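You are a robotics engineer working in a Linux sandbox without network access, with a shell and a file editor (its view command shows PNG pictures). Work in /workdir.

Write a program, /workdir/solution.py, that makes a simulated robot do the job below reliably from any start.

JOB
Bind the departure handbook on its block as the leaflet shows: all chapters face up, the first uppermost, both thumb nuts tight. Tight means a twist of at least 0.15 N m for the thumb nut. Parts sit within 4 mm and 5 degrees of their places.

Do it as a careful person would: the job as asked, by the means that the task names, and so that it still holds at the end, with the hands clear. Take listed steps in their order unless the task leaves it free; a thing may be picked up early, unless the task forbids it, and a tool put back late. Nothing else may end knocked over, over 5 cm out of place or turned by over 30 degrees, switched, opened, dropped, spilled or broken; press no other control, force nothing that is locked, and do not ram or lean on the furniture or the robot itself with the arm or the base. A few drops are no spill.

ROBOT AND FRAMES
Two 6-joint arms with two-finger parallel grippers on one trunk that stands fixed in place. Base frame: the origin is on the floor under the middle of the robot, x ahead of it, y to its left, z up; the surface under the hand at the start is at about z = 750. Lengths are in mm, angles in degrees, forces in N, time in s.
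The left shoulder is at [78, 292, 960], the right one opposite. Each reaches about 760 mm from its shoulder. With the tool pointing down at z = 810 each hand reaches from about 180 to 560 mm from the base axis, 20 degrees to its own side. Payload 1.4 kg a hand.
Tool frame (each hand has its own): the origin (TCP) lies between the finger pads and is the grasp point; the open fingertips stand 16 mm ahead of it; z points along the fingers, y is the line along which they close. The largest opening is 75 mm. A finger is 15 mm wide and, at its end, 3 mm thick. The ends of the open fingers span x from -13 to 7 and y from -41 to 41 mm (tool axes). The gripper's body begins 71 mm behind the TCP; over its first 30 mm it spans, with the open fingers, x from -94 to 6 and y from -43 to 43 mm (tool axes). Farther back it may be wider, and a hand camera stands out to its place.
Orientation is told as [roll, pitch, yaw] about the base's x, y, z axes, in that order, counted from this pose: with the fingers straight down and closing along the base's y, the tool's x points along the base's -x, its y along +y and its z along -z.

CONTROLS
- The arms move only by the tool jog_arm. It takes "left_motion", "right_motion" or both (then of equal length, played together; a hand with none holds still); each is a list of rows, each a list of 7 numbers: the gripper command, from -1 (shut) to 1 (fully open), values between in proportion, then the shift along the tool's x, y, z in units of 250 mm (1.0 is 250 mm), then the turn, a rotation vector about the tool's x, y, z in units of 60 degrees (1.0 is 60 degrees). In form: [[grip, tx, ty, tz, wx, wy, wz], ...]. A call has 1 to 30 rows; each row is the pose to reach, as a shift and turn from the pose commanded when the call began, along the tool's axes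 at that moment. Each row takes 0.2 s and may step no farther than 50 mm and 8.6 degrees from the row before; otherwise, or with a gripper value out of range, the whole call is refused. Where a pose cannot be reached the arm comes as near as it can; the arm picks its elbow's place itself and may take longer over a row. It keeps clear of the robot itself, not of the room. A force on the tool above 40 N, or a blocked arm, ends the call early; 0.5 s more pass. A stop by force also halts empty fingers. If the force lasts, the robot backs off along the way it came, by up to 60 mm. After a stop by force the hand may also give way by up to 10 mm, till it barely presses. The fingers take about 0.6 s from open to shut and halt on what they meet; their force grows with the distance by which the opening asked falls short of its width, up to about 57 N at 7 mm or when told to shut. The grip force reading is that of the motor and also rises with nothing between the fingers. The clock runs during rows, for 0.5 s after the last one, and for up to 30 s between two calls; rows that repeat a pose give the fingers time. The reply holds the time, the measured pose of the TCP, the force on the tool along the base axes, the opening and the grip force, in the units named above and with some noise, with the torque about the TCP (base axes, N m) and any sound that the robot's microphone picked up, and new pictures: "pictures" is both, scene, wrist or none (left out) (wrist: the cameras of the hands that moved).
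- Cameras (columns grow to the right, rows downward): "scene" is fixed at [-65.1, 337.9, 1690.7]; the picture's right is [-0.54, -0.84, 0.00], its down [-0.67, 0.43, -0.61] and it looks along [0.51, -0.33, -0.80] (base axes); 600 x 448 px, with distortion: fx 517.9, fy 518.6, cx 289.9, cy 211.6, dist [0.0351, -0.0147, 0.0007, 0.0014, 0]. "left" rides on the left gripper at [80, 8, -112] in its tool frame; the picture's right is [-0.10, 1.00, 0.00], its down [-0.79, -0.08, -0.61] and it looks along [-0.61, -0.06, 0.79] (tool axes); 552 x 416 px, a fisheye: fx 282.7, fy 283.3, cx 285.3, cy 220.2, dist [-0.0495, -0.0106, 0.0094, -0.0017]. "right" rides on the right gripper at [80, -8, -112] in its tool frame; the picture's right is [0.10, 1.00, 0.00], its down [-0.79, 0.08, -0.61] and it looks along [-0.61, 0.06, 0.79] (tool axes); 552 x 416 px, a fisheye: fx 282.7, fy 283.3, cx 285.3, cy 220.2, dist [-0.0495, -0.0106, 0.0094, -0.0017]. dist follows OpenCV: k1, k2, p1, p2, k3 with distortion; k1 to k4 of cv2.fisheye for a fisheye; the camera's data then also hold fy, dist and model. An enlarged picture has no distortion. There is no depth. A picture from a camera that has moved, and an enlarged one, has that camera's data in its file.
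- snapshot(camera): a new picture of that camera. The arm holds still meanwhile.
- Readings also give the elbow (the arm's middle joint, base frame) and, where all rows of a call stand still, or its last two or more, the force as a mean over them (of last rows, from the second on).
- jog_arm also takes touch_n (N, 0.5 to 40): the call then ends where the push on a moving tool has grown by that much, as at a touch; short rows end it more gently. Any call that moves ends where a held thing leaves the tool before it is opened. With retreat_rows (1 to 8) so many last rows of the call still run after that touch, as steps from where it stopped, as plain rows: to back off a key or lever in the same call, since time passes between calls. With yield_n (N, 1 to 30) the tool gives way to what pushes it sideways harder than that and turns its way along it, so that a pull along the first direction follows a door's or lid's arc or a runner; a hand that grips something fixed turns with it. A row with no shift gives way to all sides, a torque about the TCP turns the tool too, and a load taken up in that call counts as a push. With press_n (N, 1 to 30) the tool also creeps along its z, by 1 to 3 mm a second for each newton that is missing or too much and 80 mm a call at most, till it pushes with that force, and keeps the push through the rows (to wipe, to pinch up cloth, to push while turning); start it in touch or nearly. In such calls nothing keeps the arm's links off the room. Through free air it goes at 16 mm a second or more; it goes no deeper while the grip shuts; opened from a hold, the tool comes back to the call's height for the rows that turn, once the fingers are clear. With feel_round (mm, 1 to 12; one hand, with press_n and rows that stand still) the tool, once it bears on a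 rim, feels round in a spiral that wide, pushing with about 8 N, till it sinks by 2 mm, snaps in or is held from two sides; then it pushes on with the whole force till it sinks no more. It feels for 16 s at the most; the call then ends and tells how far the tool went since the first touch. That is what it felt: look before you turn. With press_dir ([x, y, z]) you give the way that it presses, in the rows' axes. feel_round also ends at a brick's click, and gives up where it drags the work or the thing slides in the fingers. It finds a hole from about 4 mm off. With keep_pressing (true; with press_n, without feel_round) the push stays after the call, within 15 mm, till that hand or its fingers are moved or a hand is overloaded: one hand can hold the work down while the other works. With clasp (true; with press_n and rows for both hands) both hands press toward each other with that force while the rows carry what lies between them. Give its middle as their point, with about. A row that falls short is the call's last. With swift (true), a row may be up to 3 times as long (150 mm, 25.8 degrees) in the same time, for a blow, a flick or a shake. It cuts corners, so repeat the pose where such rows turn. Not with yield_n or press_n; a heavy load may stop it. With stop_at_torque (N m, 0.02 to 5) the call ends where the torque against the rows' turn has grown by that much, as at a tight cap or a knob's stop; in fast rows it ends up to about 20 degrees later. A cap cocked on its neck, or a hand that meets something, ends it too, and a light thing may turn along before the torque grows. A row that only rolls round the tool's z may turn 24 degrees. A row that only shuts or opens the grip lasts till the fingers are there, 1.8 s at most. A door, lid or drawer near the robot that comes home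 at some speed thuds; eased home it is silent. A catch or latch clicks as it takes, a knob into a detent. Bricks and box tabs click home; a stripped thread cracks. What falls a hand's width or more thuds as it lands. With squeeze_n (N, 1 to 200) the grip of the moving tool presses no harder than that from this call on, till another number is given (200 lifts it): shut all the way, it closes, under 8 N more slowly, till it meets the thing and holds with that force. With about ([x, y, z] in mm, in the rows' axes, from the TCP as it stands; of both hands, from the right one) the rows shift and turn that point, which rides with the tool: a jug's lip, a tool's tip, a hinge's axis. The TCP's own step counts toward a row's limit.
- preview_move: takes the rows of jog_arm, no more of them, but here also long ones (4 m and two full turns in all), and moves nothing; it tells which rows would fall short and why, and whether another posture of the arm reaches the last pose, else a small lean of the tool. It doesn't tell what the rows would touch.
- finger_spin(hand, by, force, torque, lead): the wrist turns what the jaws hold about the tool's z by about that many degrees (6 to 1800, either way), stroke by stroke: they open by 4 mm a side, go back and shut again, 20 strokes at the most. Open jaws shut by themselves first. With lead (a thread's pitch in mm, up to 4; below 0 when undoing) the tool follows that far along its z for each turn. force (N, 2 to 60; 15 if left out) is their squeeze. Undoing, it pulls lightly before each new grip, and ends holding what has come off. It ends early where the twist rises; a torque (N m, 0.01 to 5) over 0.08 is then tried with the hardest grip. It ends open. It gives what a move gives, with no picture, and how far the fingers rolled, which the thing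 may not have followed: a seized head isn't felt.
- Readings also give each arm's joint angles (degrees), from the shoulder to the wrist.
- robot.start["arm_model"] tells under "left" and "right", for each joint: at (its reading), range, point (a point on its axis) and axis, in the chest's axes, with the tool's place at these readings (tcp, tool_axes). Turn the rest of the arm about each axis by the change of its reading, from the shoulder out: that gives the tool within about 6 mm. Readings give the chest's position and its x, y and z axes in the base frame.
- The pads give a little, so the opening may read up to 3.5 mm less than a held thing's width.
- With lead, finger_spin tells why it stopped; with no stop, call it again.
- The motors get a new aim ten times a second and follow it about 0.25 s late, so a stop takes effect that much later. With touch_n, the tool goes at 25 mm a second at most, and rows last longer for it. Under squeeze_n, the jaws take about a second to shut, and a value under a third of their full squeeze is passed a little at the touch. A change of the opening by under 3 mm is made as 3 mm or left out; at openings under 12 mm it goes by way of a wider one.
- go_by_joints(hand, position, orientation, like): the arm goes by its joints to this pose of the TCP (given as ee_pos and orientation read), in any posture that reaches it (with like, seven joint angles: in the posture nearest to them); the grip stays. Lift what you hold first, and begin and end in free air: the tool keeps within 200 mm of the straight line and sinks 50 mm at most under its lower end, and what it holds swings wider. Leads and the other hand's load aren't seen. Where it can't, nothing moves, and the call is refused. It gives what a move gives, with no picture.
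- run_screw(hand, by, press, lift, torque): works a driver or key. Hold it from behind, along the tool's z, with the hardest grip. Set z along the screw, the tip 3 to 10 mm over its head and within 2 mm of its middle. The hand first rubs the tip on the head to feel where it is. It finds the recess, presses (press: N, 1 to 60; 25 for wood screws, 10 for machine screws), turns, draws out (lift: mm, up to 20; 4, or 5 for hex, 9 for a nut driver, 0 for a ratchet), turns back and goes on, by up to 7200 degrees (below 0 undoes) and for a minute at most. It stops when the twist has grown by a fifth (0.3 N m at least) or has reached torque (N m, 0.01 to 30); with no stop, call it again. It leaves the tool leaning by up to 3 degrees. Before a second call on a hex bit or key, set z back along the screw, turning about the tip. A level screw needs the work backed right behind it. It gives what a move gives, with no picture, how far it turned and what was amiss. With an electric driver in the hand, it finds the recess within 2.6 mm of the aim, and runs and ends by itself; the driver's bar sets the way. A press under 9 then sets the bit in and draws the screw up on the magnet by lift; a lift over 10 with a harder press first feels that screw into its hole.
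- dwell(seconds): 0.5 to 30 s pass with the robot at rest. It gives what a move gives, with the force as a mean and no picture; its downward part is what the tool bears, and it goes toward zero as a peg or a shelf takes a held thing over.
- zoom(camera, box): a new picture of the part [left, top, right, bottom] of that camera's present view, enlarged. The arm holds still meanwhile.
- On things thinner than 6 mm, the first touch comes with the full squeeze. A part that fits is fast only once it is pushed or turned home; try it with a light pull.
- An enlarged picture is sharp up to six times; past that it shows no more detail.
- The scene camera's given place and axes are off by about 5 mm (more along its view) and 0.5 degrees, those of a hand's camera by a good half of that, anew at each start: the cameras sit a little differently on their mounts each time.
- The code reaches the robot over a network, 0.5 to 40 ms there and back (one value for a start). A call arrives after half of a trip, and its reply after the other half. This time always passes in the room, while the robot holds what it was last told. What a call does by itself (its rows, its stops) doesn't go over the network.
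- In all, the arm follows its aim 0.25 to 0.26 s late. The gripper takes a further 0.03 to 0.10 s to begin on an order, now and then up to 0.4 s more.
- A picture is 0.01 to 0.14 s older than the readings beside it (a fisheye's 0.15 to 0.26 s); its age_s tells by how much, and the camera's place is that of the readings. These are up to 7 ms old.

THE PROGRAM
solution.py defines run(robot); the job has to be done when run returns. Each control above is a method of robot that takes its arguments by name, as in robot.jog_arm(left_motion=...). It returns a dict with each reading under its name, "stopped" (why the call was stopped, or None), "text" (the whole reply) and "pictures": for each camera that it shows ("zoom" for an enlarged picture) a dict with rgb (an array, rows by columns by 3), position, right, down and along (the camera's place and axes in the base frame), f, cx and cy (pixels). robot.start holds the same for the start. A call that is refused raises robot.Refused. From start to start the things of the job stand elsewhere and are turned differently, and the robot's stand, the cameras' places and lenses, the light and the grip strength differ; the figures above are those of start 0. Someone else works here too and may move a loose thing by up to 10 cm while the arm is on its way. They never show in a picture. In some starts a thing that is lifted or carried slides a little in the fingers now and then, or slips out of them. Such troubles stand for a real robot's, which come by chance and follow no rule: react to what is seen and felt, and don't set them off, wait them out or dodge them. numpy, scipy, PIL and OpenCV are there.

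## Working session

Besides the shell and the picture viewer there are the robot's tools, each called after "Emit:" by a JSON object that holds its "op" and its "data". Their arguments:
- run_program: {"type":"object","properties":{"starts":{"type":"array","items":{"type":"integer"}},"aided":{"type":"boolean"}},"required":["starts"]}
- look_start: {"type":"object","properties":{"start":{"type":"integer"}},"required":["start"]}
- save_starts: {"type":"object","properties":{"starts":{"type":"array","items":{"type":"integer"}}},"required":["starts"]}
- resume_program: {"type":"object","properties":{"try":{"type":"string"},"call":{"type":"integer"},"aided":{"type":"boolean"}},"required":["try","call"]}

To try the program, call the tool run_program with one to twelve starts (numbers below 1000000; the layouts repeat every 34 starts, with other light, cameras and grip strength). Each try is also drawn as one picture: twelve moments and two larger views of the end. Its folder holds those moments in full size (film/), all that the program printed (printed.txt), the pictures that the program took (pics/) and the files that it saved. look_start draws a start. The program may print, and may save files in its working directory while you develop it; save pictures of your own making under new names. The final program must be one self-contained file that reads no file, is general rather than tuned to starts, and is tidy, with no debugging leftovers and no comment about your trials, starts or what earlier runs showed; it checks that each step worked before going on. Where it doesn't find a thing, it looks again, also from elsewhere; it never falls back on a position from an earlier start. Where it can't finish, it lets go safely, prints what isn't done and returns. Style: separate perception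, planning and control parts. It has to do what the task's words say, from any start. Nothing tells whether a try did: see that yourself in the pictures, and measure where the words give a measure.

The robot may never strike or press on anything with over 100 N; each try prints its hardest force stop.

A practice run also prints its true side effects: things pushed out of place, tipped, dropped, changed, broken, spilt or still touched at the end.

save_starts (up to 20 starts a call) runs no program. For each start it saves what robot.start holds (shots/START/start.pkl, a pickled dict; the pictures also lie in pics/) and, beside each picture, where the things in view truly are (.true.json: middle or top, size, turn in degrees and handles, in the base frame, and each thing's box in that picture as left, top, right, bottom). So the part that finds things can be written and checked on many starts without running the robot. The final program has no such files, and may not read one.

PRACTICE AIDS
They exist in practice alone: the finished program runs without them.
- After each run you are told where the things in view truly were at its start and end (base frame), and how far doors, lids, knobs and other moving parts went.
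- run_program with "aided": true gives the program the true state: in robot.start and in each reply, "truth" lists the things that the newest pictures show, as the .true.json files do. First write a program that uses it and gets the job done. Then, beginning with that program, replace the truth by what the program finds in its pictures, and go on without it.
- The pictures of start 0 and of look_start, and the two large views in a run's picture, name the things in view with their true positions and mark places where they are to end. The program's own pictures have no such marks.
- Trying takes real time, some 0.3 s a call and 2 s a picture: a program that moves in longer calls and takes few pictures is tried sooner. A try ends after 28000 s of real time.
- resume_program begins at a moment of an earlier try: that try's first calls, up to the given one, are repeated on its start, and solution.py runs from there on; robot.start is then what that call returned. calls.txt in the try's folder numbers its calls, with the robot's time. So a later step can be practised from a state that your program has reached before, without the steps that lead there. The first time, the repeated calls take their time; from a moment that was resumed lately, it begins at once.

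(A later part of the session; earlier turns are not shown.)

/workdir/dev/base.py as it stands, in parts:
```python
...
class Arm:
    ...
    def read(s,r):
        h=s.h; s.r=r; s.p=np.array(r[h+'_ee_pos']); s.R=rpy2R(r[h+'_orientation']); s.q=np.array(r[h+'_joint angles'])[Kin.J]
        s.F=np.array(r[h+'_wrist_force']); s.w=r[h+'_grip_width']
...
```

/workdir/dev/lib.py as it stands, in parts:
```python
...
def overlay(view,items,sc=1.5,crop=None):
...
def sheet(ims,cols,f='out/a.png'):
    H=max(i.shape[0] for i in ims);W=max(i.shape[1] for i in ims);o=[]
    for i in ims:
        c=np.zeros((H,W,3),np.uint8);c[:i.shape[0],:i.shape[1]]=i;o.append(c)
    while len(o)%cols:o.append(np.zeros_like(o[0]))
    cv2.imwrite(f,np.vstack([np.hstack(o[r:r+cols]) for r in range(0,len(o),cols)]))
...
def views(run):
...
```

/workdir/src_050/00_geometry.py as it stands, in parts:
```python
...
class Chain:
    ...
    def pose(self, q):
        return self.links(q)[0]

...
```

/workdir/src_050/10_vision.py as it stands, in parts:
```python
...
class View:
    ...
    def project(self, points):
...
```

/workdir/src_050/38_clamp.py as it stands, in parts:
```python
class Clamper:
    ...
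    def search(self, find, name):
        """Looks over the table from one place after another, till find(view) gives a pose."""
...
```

```bash
cd /workdir; cat src/22_planning.py; cat src/38_clamp.py
```

```text
TRAVEL_LEVEL = 912.0
WELL_BENT = 40.0    # an elbow that is straighter follows its aim badly
NUT_IN_HAND = np.array([-1.0, 0.0, 11.0])
NUT_HOVER, NUT_OPENING, NUT_WIDTHS = 30.0, 40.0, (21.0, 27.0)
HEAD = [] #DBG


def pointing_down(position, yaw):
    return Pose(position, turn(0, 0, yaw) @ TOOL_DOWN)


def heading(tool):
    return Pose(R=tool.R @ TOOL_DOWN).yaw


def wrist_range(arm, position):
    """The least and the greatest heading of a tool that points down."""
    out = position - arm.chain.points[0]
    bearing = np.degrees(np.arctan2(out[1], out[0]))
    return bearing - 115, bearing + 115


def leaning(arm, pose, most=32.0, room=0.5):
    """The joint angles for a pose; the tool leans outward as little as keeps the elbow bent."""
    axis = np.cross(unit((pose.p - arm.chain.points[0]) * (1, 1, 0)), Z)
    near = np.r_[0, 30, 90, 50, 90, np.clip(heading(pose), -100, 100)]
    found, low, high, lean = None, 0.0, most, 0.0
    while high - low > 0.3:
        leant = Pose(pose @ NUT_IN_HAND, turn(*(axis * lean)) @ pose.R) @ Pose(-NUT_IN_HAND)
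        q, miss = arm.solve(leant, near)
        reached = miss < 1 and arm.chain.room(q) > room
        found = q if reached else found
        low, high = (low, lean) if reached and q[ELBOW] > WELL_BENT else (lean, high)
        lean = (low + high) / 2
    if found is None:
        raise Trouble(f"the {arm.hand} arm does not reach {pose.p.round()}")
    return found


def plan_travel(arm, goal):
    """Joint angles up, across and down to a pose of the tool; a near one is reached directly."""
    def column(pose):
        rise = max(0.0, TRAVEL_LEVEL - pose.p[2])
        return [leaning(arm, pose.shifted(z * Z)) for z in np.linspace(0, rise, int(rise / 40) + 2)]

    shift, rotation = arm.pose.way_to(goal)
    if np.hypot(*shift[:2]) < 12 and abs(shift[2]) < 40 and np.linalg.norm(rotation) < 40:
        return [leaning(arm, goal)]
    return column(arm.pose)[1:] + column(goal)[::-1]


def plan_strip_grasp(arm, strip):
    """The tool's pose across the strip's middle, leaning along it as far as the reach demands."""
    for lean in range(8, 33, 4):
        grasp = Pose([0, 0, 10], turn(0, -lean, 0) @ TOOL_DOWN)
        q, miss = arm.solve((strip @ grasp).shifted((10, 0, 40)))
        if miss < 1 and arm.chain.room(q) > 3 and q[ELBOW] > WELL_BENT:
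            return grasp
    raise Trouble("the clamping strip lies out of reach")


def post_boxes(book):
    """The posts with room for their nuts, as (frame, low, high)."""
    return [(book, hole + (-13, -13, STACK), hole + (13, 13, STACK + 19)) for hole in HOLES]


def book_boxes(book):
    """The block, the full stack and the posts."""
    return [(book, (-114, -85, TABLE - BOOK_LEVEL), (114, 82, 0)),
            (book, (-HALF_LENGTH, -85, 0), (HALF_LENGTH, HALF_WIDTH, STACK + 4)), *post_boxes(book)]


def far_side(book):
    """The space behind the block, where the leaflet and other things stand."""
    return book, (150, -900, -100), (900, 900, 40)


def board_boxes(board):
    rails = [(board, (x - 4, -45, 0), (x + 4, -5, 12)) for x in (-64, 64)]
    return rails + [(board, (*-BOARD_HALF, -50), (*BOARD_HALF, 0))]


def hand_clearance(tool, boxes):
    """Sums the gaps between the hand and each box, up to 10 mm; an overlap counts threefold."""
    parts = hand_parts(NUT_OPENING) + [box_corners((62, -12, -140), (105, 28, -100))]
    points = tool @ np.vstack([np.linspace(a, b, 8) for corners in parts
                               for a, b in itertools.combinations(corners, 2)])
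    total = 0.0
    for frame, low, high in boxes:
        local = frame.inv @ points
        gap = np.maximum(low - local, local - high).max(1).min()
        total += min(10.0, gap, 3 * gap + 8)
    return total


def attitudes(arm, point, tilt, pitches):
    """How the tool may stand over a nut. It pitches for one that is tilted too far to fall flat."""
    pitches, count = (pitches, 25) if tilt > 50 else ((0,), 41)
    yaws = np.linspace(*wrist_range(arm, point), count)[1:-1]
    for yaw, pitch in itertools.product(yaws, pitches):
        pose = pointing_down(point + 20 * Z, yaw) @ Pose(R=turn(0, pitch, 0))
        with contextlib.suppress(Trouble):
            yield arm.pose_at(leaning(arm, pose, 3 if pitch else 32, room=6)).R


def around_nut(nut, R):
    """The tool's pose that grips a nut: high if it leans on something, deep if it is on edge."""
    rise = np.interp(tilt_of(nut), (9, 11, 50, 70), (0, 3.5, 3.5, -3)) + 0.1 * tilt_of(Pose(R=R))
    return Pose(nut.p + rise * Z, R) @ Pose(-NUT_IN_HAND)


def awkwardness(tool):
    return 0.4 * min(tilt_of(tool), 20) + 0.01 * abs(heading(tool) - 50)


def plan_nut_grip(camera, nut, boxes):
    """The tool's axes for gripping a nut: from above its dome, clear of the boxes and in view."""
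    solids = [Solid(frame @ box_corners(*box)) for frame, *box in boxes]
    around, options = nut.p + patch((-16, -16), (16, 16), z=3), []
    for R in attitudes(camera.arm, nut.p, angle_between(nut.axis, Z), (0, 33)):
        tool = around_nut(nut, R)
        eye = tool @ camera.place.p + NUT_HOVER * Z
        hidden = np.any([solid.hides(eye, around) for solid in solids], 0).mean()
        askew = abs(angle_between(R[:, 1], nut.axis) - 90)
        off_dome = angle_between(nut.axis, -tool.axis)
        faults = 1.5 * max(askew - 5, 0) + 15 * hidden + 0.4 * max(off_dome, 40) + awkwardness(tool)
        options.append((R, hand_clearance(tool, boxes) - faults))
        HEAD.append((round(options[-1][1], 1), round(heading(tool)), round(tilt_of(tool)), round(hand_clearance(tool, boxes), 1), round(askew), round(hidden, 2))) #DBG
    if not options:
        raise Trouble("a thumb nut lies out of reach")
    return best_of(options)[0]


def plan_set_down(arm, spot, held, boxes):
    """The tool's pose that holds a nut just over a spot, as nearly dome up as it can."""
    options = []
    for R in attitudes(arm, spot, angle_between(held.axis, -Z), (0, 33, -42)):
        tilt = angle_between(R @ held.axis, Z)
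        depth = np.abs(turn(tilt, 0, 0) @ Z) @ (0, NUT_RADIUS, NUT_HEIGHT / 2)
        gap = 1.5 + 0.03 * tilt_of(Pose(R=R))
        tool = Pose(spot + (depth + gap) * Z, R) @ Pose(-held.p * (1, 0, 1))
        options.append((tool, hand_clearance(tool, boxes) - max(tilt, 40) - awkwardness(tool)))
    if not options:
        raise Trouble("there is no spot within reach to set the thumb nut down")
    return best_of(options)[0]


def plan_stroke(arm, position, most, stride):
    """Joint angles that turn the tool clockwise on the spot, as far as it need not lean by more."""
    least, greatest = wrist_range(arm, position)
    stroke = []
    for yaw in np.linspace(greatest, least, 31):
        tool = pointing_down(position, yaw) @ Pose(-NUT_IN_HAND * X)
        try:
            stroke.append(leaning(arm, tool, most, room=3))
        except Trouble:
            break
    if len(stroke) < 4:
        raise Trouble("a post stands too far off to turn a nut on it")
    return stroke[:-1:stride] + stroke[-1:]


def plan_back_stroke(arm, stroke):
    """The way back from a stroke, lifted so that the fingertips pass over the nut and the strip."""
    back = [arm.q, arm.q] + [q for q in stroke[:0:-1] if q[ROLL] > arm.q[ROLL] + 5] + stroke[:1]
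    return [leaning(arm, arm.pose_at(q).shifted(18 * Z)) for q in back]


class Clamper:
    """Puts on the clamping strip and the thumb nuts, with one hand and by that hand's camera."""

    # Where to look for loose parts, from the book's middle, and where to aim, from a post.
    LOOKOUTS = [(-50, 200), (40, 230), (-150, 200), (-50, 340), (-130, 40), (40, 60), (-90, -140)]
    AIMS = np.array([[0, 0, 0], [0, 0, 0], [-1.2, 0, 0], [1.2, 0, 0], [0, 1.2, 0], [0, -1.2, 0],
                     [1.7, 1.7, 0], [-1.7, -1.7, 0], [1.7, -1.7, 0], [-1.7, 1.7, 0]])
    LIGHT_GRIP, HARD_GRIP = 22, 200    # N

    def __init__(self, eye):
        self.eye, self.arm = eye, eye.arm
        self.cover = self.board = self.overview = self.strip_grasp = None
        self.book_in_cover = place_of(FRONT).inv
        self.begun = set()    # posts that a nut has been brought to
        self.frictions = [0.09]    # N m that the wrist reads when it turns freely

    @property
    def book(self):
        return self.cover @ self.book_in_cover

    def travel(self, goal):
        pace = dict(step=16, swing=4) if self.arm.holding else dict(step=35, swing=7)
        self.arm.move(*plan_travel(self.arm, goal), **pace)

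    def see_cover(self, held=None):
        """Measures where the book is. A held part's box, in the tool's frame, hides some of it."""
        boxes = [(self.arm.pose @ held[0], *held[1:])] if held else []
        cover, support = find_front(self.eye.look().behind(boxes), self.cover)
        note(S=cover) #DBG
        dbg(TAG[0], "cover", ps(cover), support) #DBG
        if support < 0.55:
            raise Trouble("the front cover is not seen")
        self.cover = cover

    def see_posts(self):
        """Measures where the posts stand in the front cover's holes."""
        book = self.cover @ place_of(FRONT).inv
        seen, score = find_posts(self.eye.close_up(book @ TIPS, 24), book, by_span=False)
        note(book=seen) #DBG
        dbg("posts", ps(self.cover.inv @ seen), score, turn_of(self.arm.slant)) #DBG
        if score < 0.55 or np.abs(seen @ TIPS - book @ TIPS).max() > 3:
            raise Trouble("the posts are not seen in the front cover's holes")
        self.book_in_cover = self.cover.inv @ seen

    def arrive(self, goal, held=None):
        """Goes to a pose over the book and takes the tool's true tilt from the cover."""
        over_book = self.book.inv @ goal.p
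        self.travel(goal)
        tag("arrive") #DBG
        self.see_cover(held)
        self.cover = self.arm.level(self.cover)
        if np.linalg.norm(self.book @ over_book - goal.p) > 7:
            self.travel(Pose(self.book @ over_book, goal.R))
        self.see_cover(held)

    def search(self, find, name):
        """Looks over the table from one place after another, till find(view) gives a pose."""
        self.arm.opening = NUT_OPENING
        for x, y in self.LOOKOUTS:
            lookout = plan_view(self.eye, self.book @ (x, y, -55), 300 * Z, TOOL_DOWN)
            self.travel(self.arm.pose_at(lookout))
            tag("round") #DBG
            view = self.overview = self.eye.look()
            board, support = find_board(view.behind(book_boxes(self.book)), self.book @ (0, 230, 0))
            dbg("board", ps(board), support) #DBG
            if support > 0.55:
                self.board = board
            found = find(view)
            if found:
                return found
        raise Trouble(f"no {name} is found")

    def grip(self, tool, widths, name, squeeze=HARD_GRIP):
        arm = self.arm
        arm.move(leaning(arm, tool), step=8)
        arm.trim(tool, NUT_IN_HAND, (1.5, 1.5, 1.5, 0.9, 0.9, 2), 6)
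        arm.set_opening(0, squeeze_n=squeeze)
        if arm.width > widths[1] - 2:
            dbg("STILL WIDE", arm.width, arm.reply[arm.hand + "_gripper_force"]) #DBG
            arm.set_opening(0)
        dbg("shut", arm.width, ps(tool.inv @ arm.pose)) #DBG
        if not widths[0] < arm.width < widths[1]:
            self.let_go()
            raise Trouble(f"the fingers missed the {name}")

    def let_go(self, opening=NUT_OPENING):
        self.arm.set_opening(opening)
        self.arm.move(leaning(self.arm, self.arm.pose.shifted(35 * Z)), step=10)

    def lower_onto(self, seat, measure, box, holes, press):
        """Lowers a held part onto the posts, pressing with some newtons.

        measure() gives the pose of its lower face in the hand, and seat is that face's pose on the
        tips, in the book's frame. Its box and holes are given in that face's frame.
        """
        arm, tolerance = self.arm, (0.4, 0.4, 1.6, 1.2, 1.2, 0.5 if len(holes) > 1 else 4)
        for aim in self.AIMS @ seat.R.T:
            held = measure()
            rate = arm.jacobian(held.p)[:3, SHOULDER]
            slope, shoulder = rate / rate[2], np.eye(6)[SHOULDER]
            for attempt in range(8):
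                tag("align") #DBG
                goal = (self.book @ seat).shifted(aim + 3.5 * slope) @ held.inv
                if np.linalg.norm(goal.p - arm.pose.p) > 7:
                    arm.move(leaning(arm, goal.shifted(2 * slope)), step=8)
                else:
                    arm.trim(goal, held.p, tolerance, 2)
                self.see_cover((held, *box))
                off = arm.pose @ held @ holes - self.book @ seat @ holes
                miss = np.linalg.norm(off - off[:, 2:] * slope - aim, axis=1).max()
                dbg("  off", off.ravel(), "miss", miss) #DBG
                if 0.8 < off[:, 2].min() < 8 and miss < 0.7 + 0.05 * attempt:
                    break
            push = arm.lead_for(arm.q, -press * Z, held.p)[SHOULDER]
            dip = push - (off[:, 2].mean() + 9) / rate[2]
            arm.follow(np.linspace(arm.q, arm.q + dip * shoulder, 8)[1:], learn=False)
            tag("down") #DBG
            self.see_cover((held, *box))
            height = (arm.pose @ held.p - self.book @ seat.p)[2]
            dbg("DOWN", aim, arm.pose @ held.p - self.book @ seat.p, arm.force) #DBG
            if height < -3.5:
                return
            arm.nudge((4 - min(height, 0)) / rate[2] * shoulder)
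            self.see_cover((held, *box))
            # A part that stops too high is farther from the camera than it seems.
            to_camera = unit(self.book.inv @ self.eye.last.pose.p - seat.p)
            seat = seat.shifted(0.6 * np.clip(height, 0, 3) * to_camera)
        raise Trouble("it does not go onto the post")

    def recover(self):
        if not self.arm.holding:
            self.arm.set_opening(NUT_OPENING)
        self.travel(self.arm.pose.shifted(max(1.0, TRAVEL_LEVEL - self.arm.pose.p[2]) * Z))

    def finish(self):
        """Parks the hand; a part that it still holds is laid on the front cover first."""
        if self.arm.holding:
            self.travel(pointing_down(self.cover @ (0, 0, 21), 0))
            self.let_go()
        self.arm.opening = Arm.WIDEST
        self.arm.move(plan_rise(self.arm), plan_rest(self.arm), step=35, swing=7)

    # ---- the clamping strip ----

    def find_loose_strip(self, view):
        if self.board:
            strip, support = find_strip_on_rails(view, self.board)
            dbg("strip", ps(strip), support) #DBG
            if support > 0.6:
                return strip
        return None

    def take_strip(self):
        strip = self.search(self.find_loose_strip, "clamping strip")
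        grasp = self.strip_grasp = plan_strip_grasp(self.arm, strip)
        self.travel((strip @ grasp).shifted(35 * Z))
        tag("strip") #DBG
        strip, support = find_strip(self.eye.look(), strip)
        note(S=strip) #DBG
        dbg("strip", ps(strip), support) #DBG
        if support < 0.6:
            raise Trouble("the clamping strip is not where it was seen")
        self.arm.move((strip @ grasp).shifted(18 * Z), step=10)
        self.grip(strip @ grasp, (14, 20), "clamping strip")

    def see_held_strip(self):
        """The pose of the held strip's lower face in the tool's frame."""
        arm = self.arm
        strip, _ = find_strip(self.eye.last, arm.pose @ self.strip_grasp.inv)
        view = self.eye.close_up(strip @ (HOLES * X), 24)
        strip, support = fit_edges(view, strip_model, strip, (16, 10, 6, 3), (3, 2, 3, 0.5, 1.5, 2))
        note(S=strip) #DBG
        dbg("held", ps(arm.pose.inv @ strip @ self.strip_grasp), support) #DBG
        if support < 0.6:
            raise Trouble("the clamping strip is not seen in the hand")
        return arm.pose.inv @ strip @ Pose(-STRIP_HALF * Z)

    def put_on_strip(self):
        if not self.arm.holding:
            self.take_strip()
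        box = np.array([-STRIP_HALF - 1, STRIP_HALF + 1])
        held, seat = (self.strip_grasp.inv, *box), Pose(TIPS.mean(0))
        self.arrive((self.book @ seat @ self.strip_grasp).shifted((0, 62, 16)), held)
        self.see_posts()
        self.arm.move((self.book @ seat @ self.strip_grasp).shifted(12 * Z), step=12)
        self.see_cover(held)
        self.lower_onto(seat, self.see_held_strip, box + STRIP_HALF * Z, HOLES * X, 0.5)
        self.let_go(34)

    def strip_lies_in_place(self):
        self.arrive(self.book @ STRIP_SEAT @ Pose(55 * Z, turn(0, -8, 0) @ TOOL_DOWN))
        strip, support = find_strip(self.eye.last, self.book @ STRIP_SEAT)
        note(S=strip) #DBG
        dbg("strip lies", ps((self.book @ STRIP_SEAT).inv @ strip), support) #DBG
        return support > 0.5 and strip.sits_at(self.book @ STRIP_SEAT)

    # ---- the thumb nuts ----

    def find_loose_nut(self, view):
        """A nut on the table or the board or, seen from right over the book, on its cover."""
        table = Pose([*(view.pose.p[:2] + (50, 0)), TABLE + 11])
        planes = [(book_boxes(self.book), table, (170, 200), 0.55)]
        if np.hypot(*(view.pose.p - self.cover.p)[:2]) < 150:
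            planes.append((post_boxes(self.book), self.cover @ Pose(11 * Z), (105, 74), 0.75))
        for boxes, plane, extent, enough in planes:
            for spot in spot_nuts(view.behind(boxes), plane, extent):
                nut, support = find_nut(self.eye.close_up(spot.p, 40).behind(boxes), spot, 4.0)
                note(S=nut) #DBG
                dbg("loose", nut.p, angle_between(nut.axis, Z), BORE[-1:], support) #DBG
                if support > enough:
                    return nut
        return None

    def obstacles(self):
        return book_boxes(self.book) + (board_boxes(self.board) if self.board else [])

    def see_nut_again(self, nut):
        """Measures a loose nut from right above it."""
        for spot in spot_nuts(self.eye.look(), Pose(nut.p), (20, 20))[:1]:
            view = self.eye.close_up(spot.p, 70).behind(book_boxes(self.book))
            seen, support = find_nut(view, Pose(spot.p, nut.R), 3.0)
            self.sup = support #DBG
            if support > 0.55:
                return seen
        raise Trouble("the thumb nut is not where it was seen")

    def take_nut(self, nut):
        """Picks up a nut. Returns its pose in the hand."""
        arm = self.arm
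        for _ in range(3):
            R, expected = plan_nut_grip(self.eye, nut, self.obstacles()), nut.axis
            self.travel(around_nut(nut, R).shifted(NUT_HOVER * Z))
            tag("nut") #DBG
            nut = self.see_nut_again(nut)
            note(S=nut) #DBG
            dbg("nut", nut.p, angle_between(nut.axis, Z), self.sup, "yaw", heading(arm.pose), "lean", tilt_of(arm.pose), "bore", BORE[-1:], max(HEAD)); HEAD.clear(); BORE.clear() #DBG
            if angle_between(nut.axis, expected) < 15:
                break
        tool = around_nut(nut, R)
        arm.move(leaning(arm, tool.shifted(18 * Z)), step=10)
        self.grip(tool, NUT_WIDTHS, "thumb nut")
        return arm.pose.inv @ nut

    def see_held_nut(self):
        """The pose of the held nut's lower face in the tool's frame."""
        arm = self.arm
        guess = Pose(arm.pose @ NUT_IN_HAND)
        nut, support = find_nut(self.eye.close_up(guess.p, 56), guess, 3.0)
        held = arm.pose.inv @ (nut if support > 0.4 else guess @ Pose(R=turn(0, 30, 0)))
        note(S=nut) #DBG
        dbg("held", held.p, angle_between(held.axis, -Z), BORE[-1:], support) #DBG
        if angle_between(held.axis, -Z) > 7 or np.linalg.norm(held.p - NUT_IN_HAND) > 5:
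            self.set_nut_down(held)
            raise Trouble("the thumb nut does not sit square in the fingers")
        return Pose(held @ (-NUT_HEIGHT / 2 * Z), TOOL_DOWN)

    def set_nut_down(self, held):
        """Lets the held nut settle on a free spot of the board."""
        free_side, around = patch((-70, 24), (70, 24), 10), patch((-30, -30), (30, 30), 3, 10)
        spots = self.board @ free_side if self.board else self.cover @ [1.5 * Z]
        taken = [self.overview.share(spot + around, "brass") for spot in spots]
        spot = spots[np.argmin(1000 * np.array(taken) + 0.02 * np.abs(spots[:, 0] - 400))]
        tool = plan_set_down(self.arm, spot, held, self.obstacles() + [far_side(self.book)])
        tag("setdown") #DBG
        self.travel(tool.shifted(20 * Z))
        self.arm.move(leaning(self.arm, tool), step=6)
        dbg("setdown", spot, "yaw", heading(tool), "lean", tilt_of(tool), "tilt", angle_between((tool @ held).axis, Z), self.arm.force, self.arm.pose.p - tool.p, [(t["centre"], t["tilt"]) for t in truth(self.arm.reply, "nut")]) #DBG
        self.let_go()

    def fetch_nut(self):
        """Takes a nut, and sets it down to take it anew till it sits square in the fingers."""
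        for _ in range(8):
            nut = self.search(self.find_loose_nut, "loose thumb nut")
            self.overview = self.overview.behind([(nut, (-15, -15, -10), (15, 15, 10))])
            held = self.take_nut(nut)
            if angle_between(held.axis, -Z) < 10 and tilt_of(self.arm.pose) < 2:
                return
            self.set_nut_down(held)
        raise Trouble("the thumb nut does not come to sit square in the fingers")

    def over_post(self, post, height):
        """The tool's pose at the start of a stroke, with the held nut's middle over a tip."""
        tip = self.book @ TIPS[post]
        yaw = wrist_range(self.arm, tip)[1] - 4
        return pointing_down(tip + height * Z, yaw) @ Pose(-NUT_IN_HAND)

    def nut_height(self, post):
        """How far the nut on a post stands above its seat, or None where there is none."""
        if post not in self.begun or self.arm.holding:
            return None
        self.arrive(self.over_post(post, 32))
        seat = self.book @ Pose(HOLES[post] + NUT_SEAT * Z)
        view = self.eye.close_up(seat.p, 60)
        nut, support = best_of(fit_edges(view, nut_model, seat @ Pose(z * Z), (24, 14, 8, 5),
                                         (0.7, 0.7, 4, 2, 2, 1)) for z in (0, 5, 10))
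        note(S=nut) #DBG
        dbg("seated", ps(seat.inv @ nut), support) #DBG
        return (seat.inv @ nut).p[2] if support > 0.5 else None

    def set_nut_on(self, post):
        box, hover = ((-13, -13, -1), (13, 13, NUT_HEIGHT + 1)), self.over_post(post, 23)
        self.arrive(hover, (Pose(NUT_IN_HAND + NUT_HEIGHT / 2 * Z, TOOL_DOWN), *box))
        seat = Pose(TIPS[post], turn(0, 0, heading(hover) - self.book.yaw))
        self.lower_onto(seat, self.see_held_nut, box, np.zeros((1, 3)), 4.0)

    def put_on_nut(self, post):
        """Starts a nut on its post, and runs it down till it just rubs on the strip."""
        arm, height = self.arm, self.nut_height(post)
        if height is None:
            if not arm.holding:
                self.fetch_nut()
            self.begun.add(post)
            self.set_nut_on(post)
            arm.play([arm.aim], squeeze_n=self.LIGHT_GRIP)
            height = THREAD
        while height > 1.4:
            if not arm.holding:
                self.grip_on(post, self.LIGHT_GRIP)
            height -= PITCH * self.stroke(post, 2 if height > THREAD - PITCH / 2 else 10)
        if not any(self.twist(post, rubs) for _ in range(8)):
            raise Trouble("the thumb nut does not come down on the strip")

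    def nut_is_run_down(self, post):
        height = self.nut_height(post)
        return height is not None and height < 3

    def grip_on(self, post, squeeze):
        self.grip(self.over_post(post, -2.5), NUT_WIDTHS, "thumb nut", squeeze)

    def stroke(self, post, lean):
        """Turns the gripped nut as far as the wrist goes and swings back. Returns the turns made."""
        arm = self.arm
        try:
            stroke = plan_stroke(arm, self.book @ TIPS[post] + 8 * Z, lean, 3)
            arm.swing(stroke[1:], learn=False)
            dbg("stroke", round((stroke[0] - stroke[-1])[ROLL]), post, arm.width, arm.pose.p - self.book @ TIPS[post], tilt_of(arm.pose), arm.moment, round(time.time() - T0), [(t["centre"], t["yaw"], t["tilt"]) for t in truth(arm.reply, "nut") if t["centre"][2] > 800]) #DBG
        finally:
            arm.set_opening(NUT_OPENING)
        arm.swing(plan_back_stroke(arm, stroke))
        self.frictions.append(-arm.moment[2])
        tag("stroke") #DBG
        self.see_cover()
        return (stroke[0] - stroke[-1])[ROLL] / 360

    def twist(self, post, goal):
        """Twists a nut bit by bit in one hard grip. Returns whether goal(twists) came true."""
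        arm, twists = self.arm, []
        self.arrive(self.over_post(post, 32))
        self.grip_on(post, self.HARD_GRIP)
        dbg("hard", post, arm.reply["left_gripper_force"], np.mean(self.frictions)) #DBG
        try:
            for q in plan_stroke(arm, arm.pose @ (NUT_IN_HAND * X), 8, 1)[1:16]:
                arm.move(q, learn=False)
                twists.append(arm.moment[2] - np.mean(self.frictions))
                dbg("tighten", twists[-1], ([t["yaw"] for t in truth(arm.reply, "nut") if np.linalg.norm(t["centre"] - arm.pose.p) < 35] + ["-"])[0], arm.q[5], arm.width, (arm.aim - arm.aim_for(arm.q)).round(1), (arm.pose.p - self.book @ TIPS[post]).round(1)) #DBG
                if goal(twists):
                    return True
        except Slipped:    # the fingers may work their way off a nut that does not follow them
            return max(twists, default=0) > HOME
        finally:
            self.let_go()
        return False

    def tighten_nuts(self):
        """Twists the nuts by turns, so that the strip comes down evenly.

        One nut eases the other, so each has to stop dead twice running.
        """
        stops, post = [0, 0], 0
        for _ in range(30):
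            post = post if stops[post] < stops[1 - post] else 1 - post
            stops[post] = stops[post] + 1 if self.twist(post, stopped_dead) else 0
            if min(stops) == 2:
                return
        raise Trouble("a thumb nut does not get tight")
```

```bash
cd /workdir; cat > dev/t69.py <<'E'
exec(open('dev/lib.py').read())
V=views('050_start172');ims=[]
for i,v in enumerate(V):
    if i>=112: print(i,v.tag,v.model,list(v.n),v.pose.p.round())
I=[i for i,v in enumerate(V) if v.tag=='nut' and i>119]
for i in [I[0]-2,I[0]-1]+I[:4]:
    v=V[i]
    im=overlay(v,[(nut_model,v.n['S'])] if 'S' in v.n else [],1.0)
    p=v.project(np.array([[388,319,757.]]))[0]
    cv2.circle(im,tuple(p.astype(int).tolist()),4,(0,0,255),1)
    ims.append(im)
sheet(ims[:6],3)
E
python3 dev/t69.py; grep -n "loose\|not where" runs/050_start172/log.txt | tail -12 | cut -c1-200
```

```text
112 nut fisheye [] [401. 275. 910.]
113 nut None ['S'] [401. 275. 910.]
114 arrive fisheye ['S'] [ 388.  209. 1018.]
115 arrive fisheye ['S'] [ 388.  209. 1018.]
116 arrive None ['S'] [ 388.  209. 1018.]
117 arrive fisheye ['S'] [ 382.  203. 1016.]
118 arrive fisheye ['S'] [ 383.  203. 1016.]
119 arrive None ['S'] [ 383.  203. 1016.]
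120 round fisheye [] [ 368.  416. 1061.]
121 round None ['S'] [ 368.  416. 1061.]
122 nut fisheye [] [375. 247. 911.]
123 arrive fisheye ['S'] [ 382.  203. 1016.]
124 arrive fisheye ['S'] [ 381.  203. 1016.]
125 arrive None ['S'] [ 381.  203. 1016.]
126 arrive fisheye ['S'] [ 382.  201. 1014.]
127 arrive fisheye ['S'] [ 382.  201. 1014.]
128 arrive None ['S'] [ 382.  201. 1014.]
129 round fisheye [] [ 365.  416. 1061.]
130 round None ['S'] [ 365.  416. 1061.]
131 nut fisheye [] [358. 251. 911.]
132 arrive fisheye ['S'] [ 381.  203. 1014.]
133 arrive fisheye ['S'] [ 381.  203. 1014.]
134 arrive None ['S'] [ 381.  203. 1014.]
135 arrive fisheye ['S'] [ 382.  202. 1014.]
136 arrive fisheye ['S'] [ 382.  201. 1014.]
137 arrive None ['S'] [ 382.  201. 1014.]
138 round fisheye [] [ 367.  416. 1059.]
139 round None ['S'] [ 367.  416. 1059.]
140 nut fisheye [] [359. 251. 909.]
141 arrive fisheye ['S'] [ 381.  203. 1012.]
142 arrive fisheye ['S'] [ 381.  203. 1012.]
143 arrive None ['S'] [ 381.  203. 1012.]
144 arrive fisheye ['S'] [ 381.  202. 1014.]
145 arrive fisheye ['S'] [ 381.  202. 1014.]
146 arrive None ['S'] [ 381.  202. 1014.]
147 round fisheye [] [ 367.  415. 1062.]
148 round None ['S'] [ 367.  415. 1062.]
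149 nut fisheye [] [376. 247. 913.]
196:loose [436.98 343.03 755.9 ] 1.16 [np.float32(-0.08455968)] 0.99
212:loose [383.77 324.51 755.63] 0.28 [np.float32(-0.022555351)] 0.99
214:TROUBLE the thumb nut is not where it was seen
223:loose [383.54 324.33 755.31] 0.19 [np.float32(-0.027725816)] 1.0
225:TROUBLE the thumb nut is not where it was seen
234:loose [383.24 324.26 755.17] 0.33 [np.float32(-0.0042033195)] 1.0
236:TROUBLE the thumb nut is not where it was seen
245:loose [383.88 324.1 754.76] 0.29 [np.float32(-0.009416938)] 0.99
247:TROUBLE the thumb nut is not where it was seen
```

View /workdir/out/a.png

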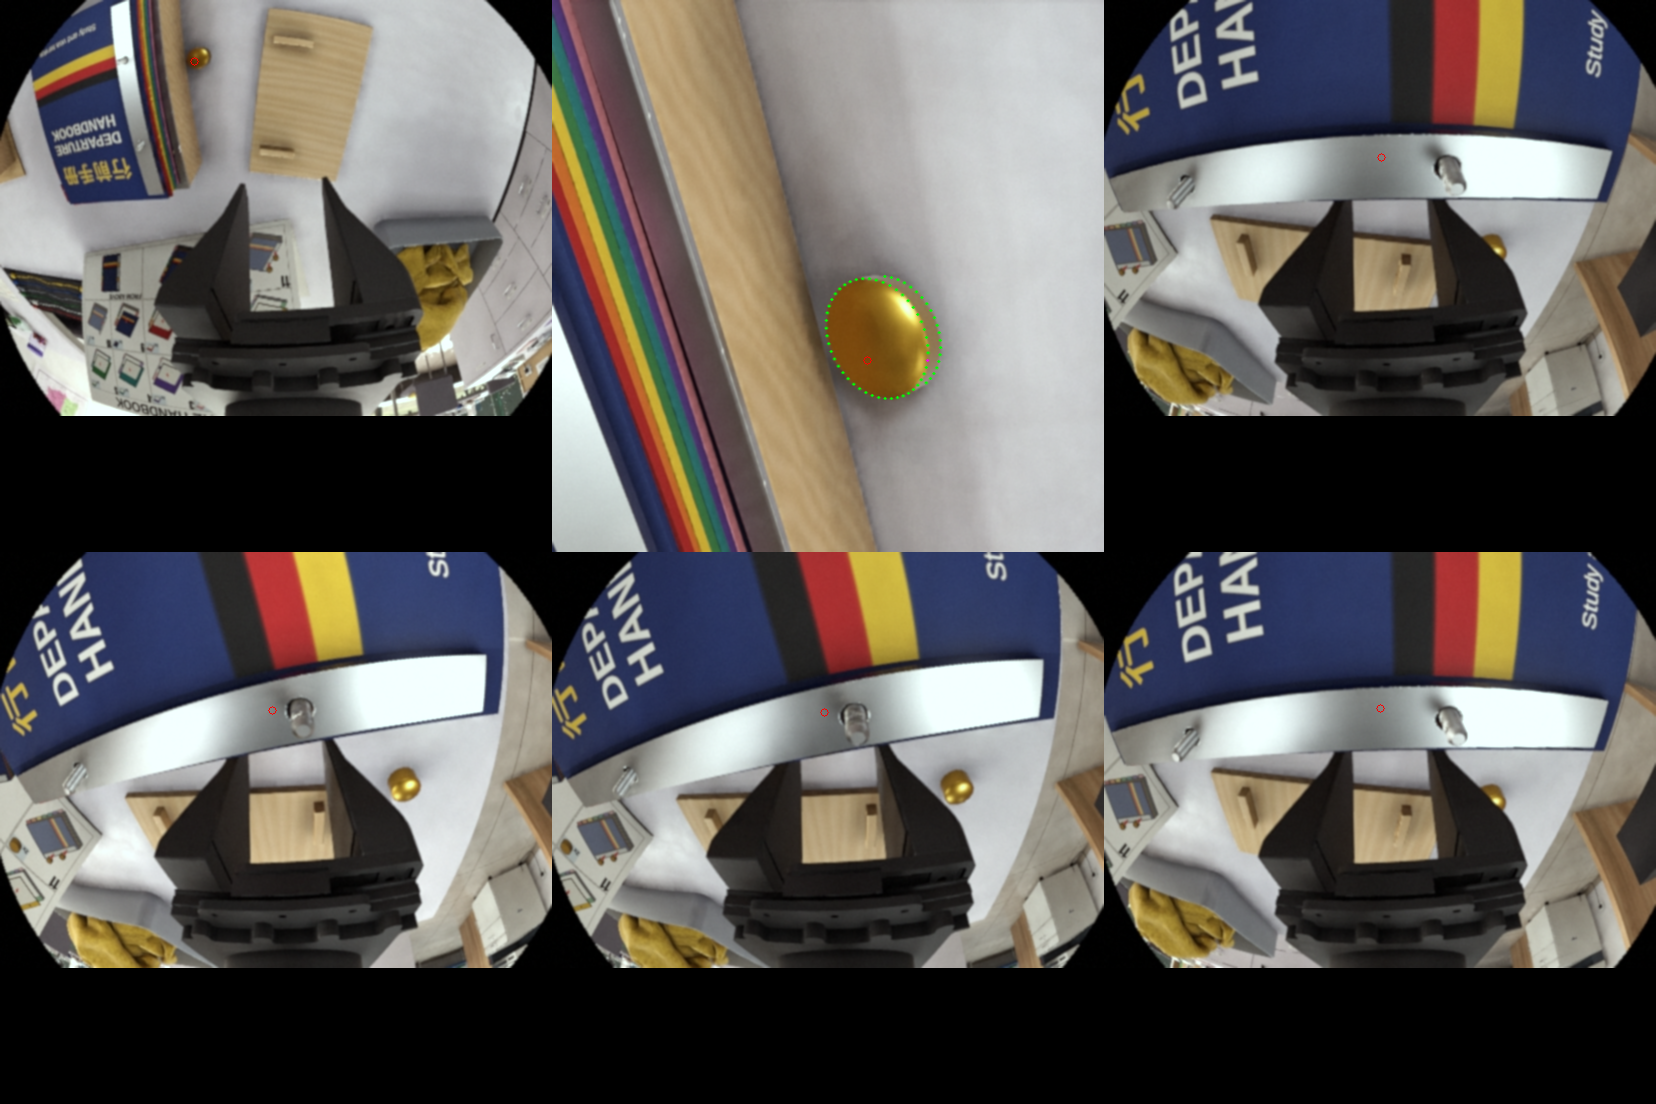

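```bash
cd /workdir; cat > dev/t70.py <<'E'
import glob,re,numpy as np
D=[]
for f in sorted(glob.glob('runs/04[5-9]_*/log.txt')+glob.glob('runs/050_*/log.txt')):
    last=None
    for l in open(f):
        if l.startswith('loose ['):
            last=np.array(l[7:l.index(']')].split(),float)
        elif l.startswith('nut [') and last is not None:
            p=np.array(l[5:l.index(']')].split(),float)
            y=float(re.search(r'yaw (\S+)',l).group(1))
            D.append([*(p-last),y,*last]);last=None
D=np.array(D);np.set_printoptions(precision=1,suppress=True)
print(len(D),D[:,:3].mean(0),D[:,:3].std(0),np.abs(D[:,:3]).max(0))
for lo,hi in((-90,20),(20,60),(60,140)):
    m=(D[:,3]>lo)&(D[:,3]<=hi);print(lo,hi,m.sum(),D[m,:3].mean(0),D[m,:3].std(0))
E
python3 dev/t70.py; cat src/30_control.py | grep -v '#DBG'; sed -n 190,216p runs/050_start172/log.txt | cut -c1-220
```

```text
135 [-1.5  1.2 -0.2] [3.1 4.  1.8] [ 8.3 11.7  6.9]
-90 20 11 [-2.  -1.9  1.1] [2.3 2.3 1.7]
20 60 60 [-1.9  2.5  0. ] [3.2 3.  1.8]
60 140 62 [-1.1  0.5 -0.8] [3.  4.7 1.4]
# ======================================================================================
# Control
# ======================================================================================

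class Trouble(Exception):
    """A step did not work."""


class Slipped(Trouble):
    """What was held has left the fingers."""


class Arm:
    """One arm, driven joint by joint, with its aims set ahead for friction and sag."""

    STIFFNESS = np.array([80, 80, 80, 10, 10, 10.0])        # N m / rad
    FRICTION = np.array([0.35, 1.45, 1.0, 1.3, 0.85, 0.7])   # lag of a sliding joint
    SHORTEST = np.array([0.25, 0.4, 0.4, 0.4, 0.3, 0.3])     # jump of a joint that breaks free
    SCATTER = np.array([0.08, 0.12, 0.14, 0.16, 0.12, 0.2])  # of the place where it stops
    ROUGH = np.array([0.2, 0.3, 0.35, 0.5, 0.45, 0.6])
    FINE = np.array([0.1, 0.17, 0.2, 0.25, 0.2, 0.35])
    LONGEST_ROW = np.array([48.0, 8.3])
    WIDEST = 75.0
    NO_LOAD = (0.0, np.zeros(3))

    def __init__(self, robot, hand):
        self.robot, self.hand = robot, hand
        self.chain = Chain(robot.start, hand)
        self.opening = self.WIDEST
        self.load = self.NO_LOAD
        self.slant = np.eye(3)
        self.extra = np.zeros(6)
        self.lag = np.c_[np.zeros(6), self.FRICTION]
        self.lag_spread = np.tile(np.diag([0.3, 0.2]) ** 2, (6, 1, 1))
        self._read(robot.start)
        self.anchor()

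    def _read(self, reply):
        self.reply = reply
        self.reading = tool_pose(reply, self.hand)
        self.width = reply[self.hand + "_grip_width"]
        self.force = np.array(reply[self.hand + "_wrist_force"])
        self.moment = np.array(reply[self.hand + "_moment"])
        coarse = np.array(reply[self.hand + "_joint angles"])[Chain.JOINTS]
        self.q = self.chain.solve(self.reading, coarse)[0]

    @property
    def pose(self):
        return Pose(self.reading.p, self.slant @ self.reading.R)

    @property
    def holding(self):
        return self.opening == 0 and self.width > 1.5

    def pose_at(self, q):
        reading = self.chain.pose(q)
        return Pose(reading.p, self.slant @ reading.R)

    def solids(self):
        return [Solid(self.pose @ corners) for corners in hand_parts(self.width)]

    def level(self, seen):
        """Corrects the tool's tilt by a thing known to lie level. Returns that thing's pose."""
        tilt = turn_onto(seen.axis, Z)
        self.slant = tilt @ self.slant
        return Pose(self.reading.p, tilt) @ seen.shifted(-self.reading.p)

    def anchor(self):
        """Makes the commanded pose known, by commanding the present one absolutely."""
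        self.aim = np.clip(self.q + self._rest_lead(self.q), self.chain.low + 1.5,
                           self.chain.high - 1.5)
        self.aim_pose = self.chain.pose(self.aim)
        angles = Rotation.from_matrix(self.aim_pose.R @ TOOL_DOWN).as_euler("xyz", degrees=True)
        try:
            self._read(self.robot.go_by_joints(
                hand=self.hand, position=self.aim_pose.p.tolist(), orientation=angles.tolist(),
                like=np.insert(self.aim, 2, 0.0).tolist()))
        except self.robot.Refused:
            self.aim, self.aim_pose = self.q, self.reading

    def wait(self, seconds=0.5):
        self._read(self.robot.dwell(seconds=seconds))

    def lead_for(self, q, force, at=(0, 0, 0)):
        """How far the aims must lead the joints for a point of the tool to exert a force."""
        tool, points, axes = self.chain.links(q)
        torque = np.cross(axes, tool @ at - points) @ np.asarray(force, float) / 1000
        return np.degrees(torque / self.STIFFNESS)

    def _rest_lead(self, q):
        weight, centre = self.load
        return self.lag[:, 0] + self.lead_for(q, weight * Z, centre)

    def aim_for(self, q, way=0.0):
        """The aim that brings the joints to q when they move the given way (-1 to 1 each)."""
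        return q + self._rest_lead(q) + way * self.lag[:, 1]

    def _learn(self, way, travel=0.0):
        """Updates sag and friction (a Kalman filter) for the joints that have just slid."""
        self.lag_spread += np.diag([0.05, 0.02]) ** 2 * (1 + min(travel, 60) / 2)
        surprise = self.aim - self.aim_for(self.q, way)
        for j in np.flatnonzero(way):
            h = np.array([1.0, way[j]])
            gain = self.lag_spread[j] @ h / (h @ self.lag_spread[j] @ h + 0.12 ** 2)
            self.lag[j] += gain * np.clip(surprise[j], -0.8, 0.8)
            self.lag_spread[j] -= np.outer(gain, h @ self.lag_spread[j])
        self.lag[:, 0] = np.clip(self.lag[:, 0], -2, 2)
        self.lag[:, 1] = np.clip(self.lag[:, 1], 0.4 * self.FRICTION, 1.7 * self.FRICTION)

    def _rows(self, aims, swift):
        """The aims within the joints' ranges, with more put in where a row would be too long."""
        rows = [self.aim]
        for aim in np.clip(aims, self.chain.low + 0.2, self.chain.high - 0.2):
            way = np.linalg.norm(self.chain.pose(rows[-1]).way_to(self.chain.pose(aim)), axis=1)
            parts = int((way / self.LONGEST_ROW / (3 if swift else 1)).max()) + 1
            rows.extend(np.linspace(rows[-1], aim, parts + 1)[1:])
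        return rows[1:]

    def play(self, aims, **options):
        """Runs through joint aims, one a row."""
        aims = self._rows(aims, options.get("swift"))
        for first in range(0, len(aims), 30):
            part = aims[first:first + 30]
            poses = [self.chain.pose(aim) for aim in part]
            grip = 2 * self.opening / self.WIDEST - 1
            steps = [self.aim_pose.inv @ pose for pose in poses]
            rows = [np.r_[grip, s.p / 250, turn_of(s.R) / 60].tolist() for s in steps]
            try:
                self._read(self.robot.jog_arm(**{self.hand + "_motion": rows}, **options))
                fell_short = "out of reach" in self.reply["text"]
                why = self.reply["stopped"] or (fell_short and "out of reach")
            except self.robot.Refused as refusal:
                why = str(refusal)
            self.aim, self.aim_pose = part[-1], poses[-1]
            if why:
                self.wait()
                self.load = self.load if self.holding else self.NO_LOAD
                self.anchor()
                kind = Slipped if "left the tool" in why else Trouble
                raise kind(f"the {self.hand} arm was stopped: {why}")

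    def follow(self, path, learn=True, **options):
        """Moves along joint angles, one set a row, and comes to rest."""
        steps = np.diff([self.q] + list(path), axis=0)
        ways = np.clip(steps / 0.04, -1, 1)
        aims = [self.aim_for(q, 0.9 * way) for q, way in zip(path, ways)]
        travel, self.extra = np.abs(path[-1] - self.q).max(), np.zeros(6)
        self.play(aims + aims[-1:] * 2, **options)
        if learn:
            sliding = (np.abs(steps[-3:].sum(0)) > 0.5) & (np.abs(ways[-1]) == 1)
            self._learn(ways[-1] * sliding, travel)

    def swing(self, path, **options):
        """Follows long rows, with shorter ones to begin and to end."""
        path = [self.q, *path]
        first, last = (2 * path[0] + path[1]) / 3, (path[-2] + 3 * path[-1]) / 4
        self.follow([first, *path[1:-1], last, path[-1]], swift=True, **options)

    def solve(self, pose, near=None):
        reading = Pose(pose.p, self.slant.T @ pose.R)
        return self.chain.solve(reading, self.q if near is None else near)

    def joints_for(self, pose, near=None):
        q, miss = self.solve(pose, near)
        if miss > 2:
            raise Trouble(f"the {self.hand} arm does not reach {pose.p.round()}")
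        return q

    def path_through(self, goals, step, swing):
        """Rows through goals: a pose is reached in a straight line, joint angles by the joints."""
        path = [self.q]
        for goal in goals:
            start = path[-1]
            here = self.pose_at(start)
            if isinstance(goal, Pose):
                shift, rotation = here.way_to(goal)
                rows = max(np.linalg.norm(shift) / step, np.linalg.norm(rotation) / swing)
                for share in np.linspace(0, 1, int(rows) + 2)[1:]:
                    path.append(self.joints_for(here.toward(goal, share), path[-1]))
            else:
                poses = [self.chain.pose(q) for q in np.linspace(start, goal, 9)]
                ways = np.array([a.way_to(b) for a, b in zip(poses, poses[1:])])
                rows = 8 * (np.linalg.norm(ways, axis=2) / [step, swing]).max()
                path.extend(np.linspace(start, goal, int(rows) + 2)[1:])
        return path[1:]

    def move(self, *goals, step=25.0, swing=5.0, **options):
        """Moves through goals, by at most step and swing a row, easing in and out."""
        path = [self.q] + self.path_through(goals, step, swing)
        path.insert(1, path[0] + 0.3 * (path[1] - path[0]))
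        path.insert(-1, path[-1] + 0.3 * (path[-2] - path[-1]))
        self.follow(path[1:], **options)

    def nudge(self, change):
        """Slides some joints by a little, and leaves the others stuck where they are.

        A joint cannot slide by less than one jump, so for a shorter way it takes a run-up.
        One that stays stuck gets more push the next time.
        """
        before, way = self.q, np.sign(change)
        short = (way != 0) & (np.abs(change) < self.SHORTEST)
        self.extra *= self.extra * way >= 0
        end = self.aim_for(before + np.clip(change, -3, 3) + np.abs(way) * self.extra, way)
        start = self.aim_for(before - short * way * (self.SHORTEST + 0.15), -way * short)
        run_up = [(self.aim + start) / 2] + [start] * 2 if short.any() else []
        self.play(run_up + [end + s * (start - end) for s in (0.5, 0.2, 0, 0, 0)])
        slid = (way * (self.q - before) > 0.15) | short
        self._learn(way * slid)
        self.extra = np.where(slid, 0, self.extra + 0.15 * way)

    def settle(self, goal, tolerance=ROUGH, tries=4):
        """Nudges each joint that is off its goal."""
        goal = self.joints_for(goal) if isinstance(goal, Pose) else goal
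        for _ in range(tries):
            change = (goal - self.q) * (np.abs(goal - self.q) > tolerance)
            if not change.any():
                break
            self.nudge(change)

    def jacobian(self, point):
        """How a point of the tool shifts, and the tool turns, for one degree of each joint."""
        _, points, axes = self.chain.links(self.q)
        return np.hstack([np.radians(np.cross(axes, self.pose @ point - points)), axes]).T

    def trim(self, goal, point, tolerance, tries=8):
        """Brings a point of the tool to its place at a goal, with as few joints as will do.

        The tolerance is given along and about the base's axes.
        """
        subsets = np.array(list(itertools.product((0, 1), repeat=6)))[1:]
        for _ in range(tries):
            error = np.r_[goal @ point - self.pose @ point, self.pose.way_to(goal)[1]] / tolerance
            if np.abs(error).max() < 1:
                break
            J = self.jacobian(point) / np.reshape(tolerance, (6, 1))
            changes = np.array([np.linalg.pinv(J * subset) @ error * subset for subset in subsets])
            scatter = (subsets * (self.SCATTER + 0.1 * np.abs(changes)) ** 2) @ (J ** 2).sum(0)
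            aims = np.where(subsets, self.aim_for(self.q, np.sign(changes)) + changes, self.q)
            barred = np.array([self.chain.room(aim) < 0.5 for aim in aims])
            cost = ((changes @ J.T - error) ** 2).sum(1) + 0.25 * scatter + 1e3 * barred
            self.nudge(changes[cost.argmin()])

    def relax(self):
        """Takes the strain off the joints, so that none of them creeps."""
        self.play([self.aim_for(self.q)] * 2)

    def set_opening(self, opening, **options):
        self.opening, self.load = opening, self.NO_LOAD
        self.play([self.aim_for(self.q)] * 4, **options)


arrive cover [405.6 218.8 843.3] [-0.8 -0.3 -4. ] 0.78
arrive cover [405.2 219.7 842.4] [0. 0. -4.] 0.78
strip lies [0.4 -0. 1.2] [-0. -0.1 0.1] 0.91
===== screw on the near thumb nut 455.4 745
board [448.1 434.1 755.2] [0.1 0.1 -13.3] 0.98
spots [(array([436., 344., 761.]), 0.89), (array([552., 464., 761.]), 0.3), (array([552., 354., 761.]), 0.3), (array([500., 390., 761.]), 0.2)]
loose [436.98 343.03 755.9 ] 1.16 [np.float32(-0.08455968)] 0.99
spots [(array([441., 341., 756.]), 0.92), (array([417., 363., 756.]), 0.1), (array([427., 323., 756.]), -0.09), (array([445., 363., 756.]), -0.11)]
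nut [440.75 340.59 755.15] 0.04 0.95 yaw 68.99 lean 0.21 bore [np.float32(0.034734726)] (np.float64(45.6), 70, 0, np.float64(62.6), 1, np.float64(0.05))
trim [4.3 -0.4 0.5 0. -0.5 -0. ] [0.18 -0. -0.26 -0.46 0. 0.32] [0.21 -0.07 -1. -0.68 -0.02 0.09]
trim [-5.9 -1. -3. -0.3 1.3 0.1] [0. 0.5 0. 0.93 0. -0.11] [-0.12 0.29 0.01 1.14 -0.05 -0.3 ]
shut 23.5 [-1.3 -0. -1.8] [0.1 0. 0.2]
REPLY 475.8 stopped in row 9 (left hand): the held thing left the tool; the commanded pose is now the measured one
TROUBLE the left arm was stopped: stopped in row 9 (left hand): the held thing left the tool; the commanded pose is now the measured one
arrive cover [400.6 214.3 841.4] [-0.1 0.4 -4.3] 0.99
arrive cover [400.9 214.3 841.5] [-0. 0. -4.3] 0.99
seated [-0.5 -0.5 -0.7] [2. 0.3 -0. ] 0.26
arrive cover [401.5 214.6 842.5] [0.1 -0.1 -4.4] 0.99
arrive cover [401.4 214.5 842.7] [-0. -0. -4.4] 0.99
seated [-0.1 -0.1 8.4] [0.3 -0.1 0. ] 0.15
board [449.3 436.2 755.2] [-0.2 -0.1 -12.9] 0.99
spots [(array([384., 324., 761.]), 0.9), (array([550., 456., 761.]), 0.31), (array([550., 346., 761.]), 0.3), (array([542., 258., 761.]), 0.2)]
loose [383.77 324.51 755.63] 0.28 [np.float32(-0.022555351)] 0.99
spots [(array([364., 341., 756.]), 0.1), (array([404., 337., 756.]), 0.0), (array([382., 311., 756.]), 0.0), (array([404., 305., 756.]), -0.0)]
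TROUBLE the thumb nut is not where it was seen
arrive cover [401. 213.8 841.9] [-0.1 0.2 -4.4] 0.99
arrive cover [401.2 213.9 841.9] [0. -0. -4.4] 0.99
```

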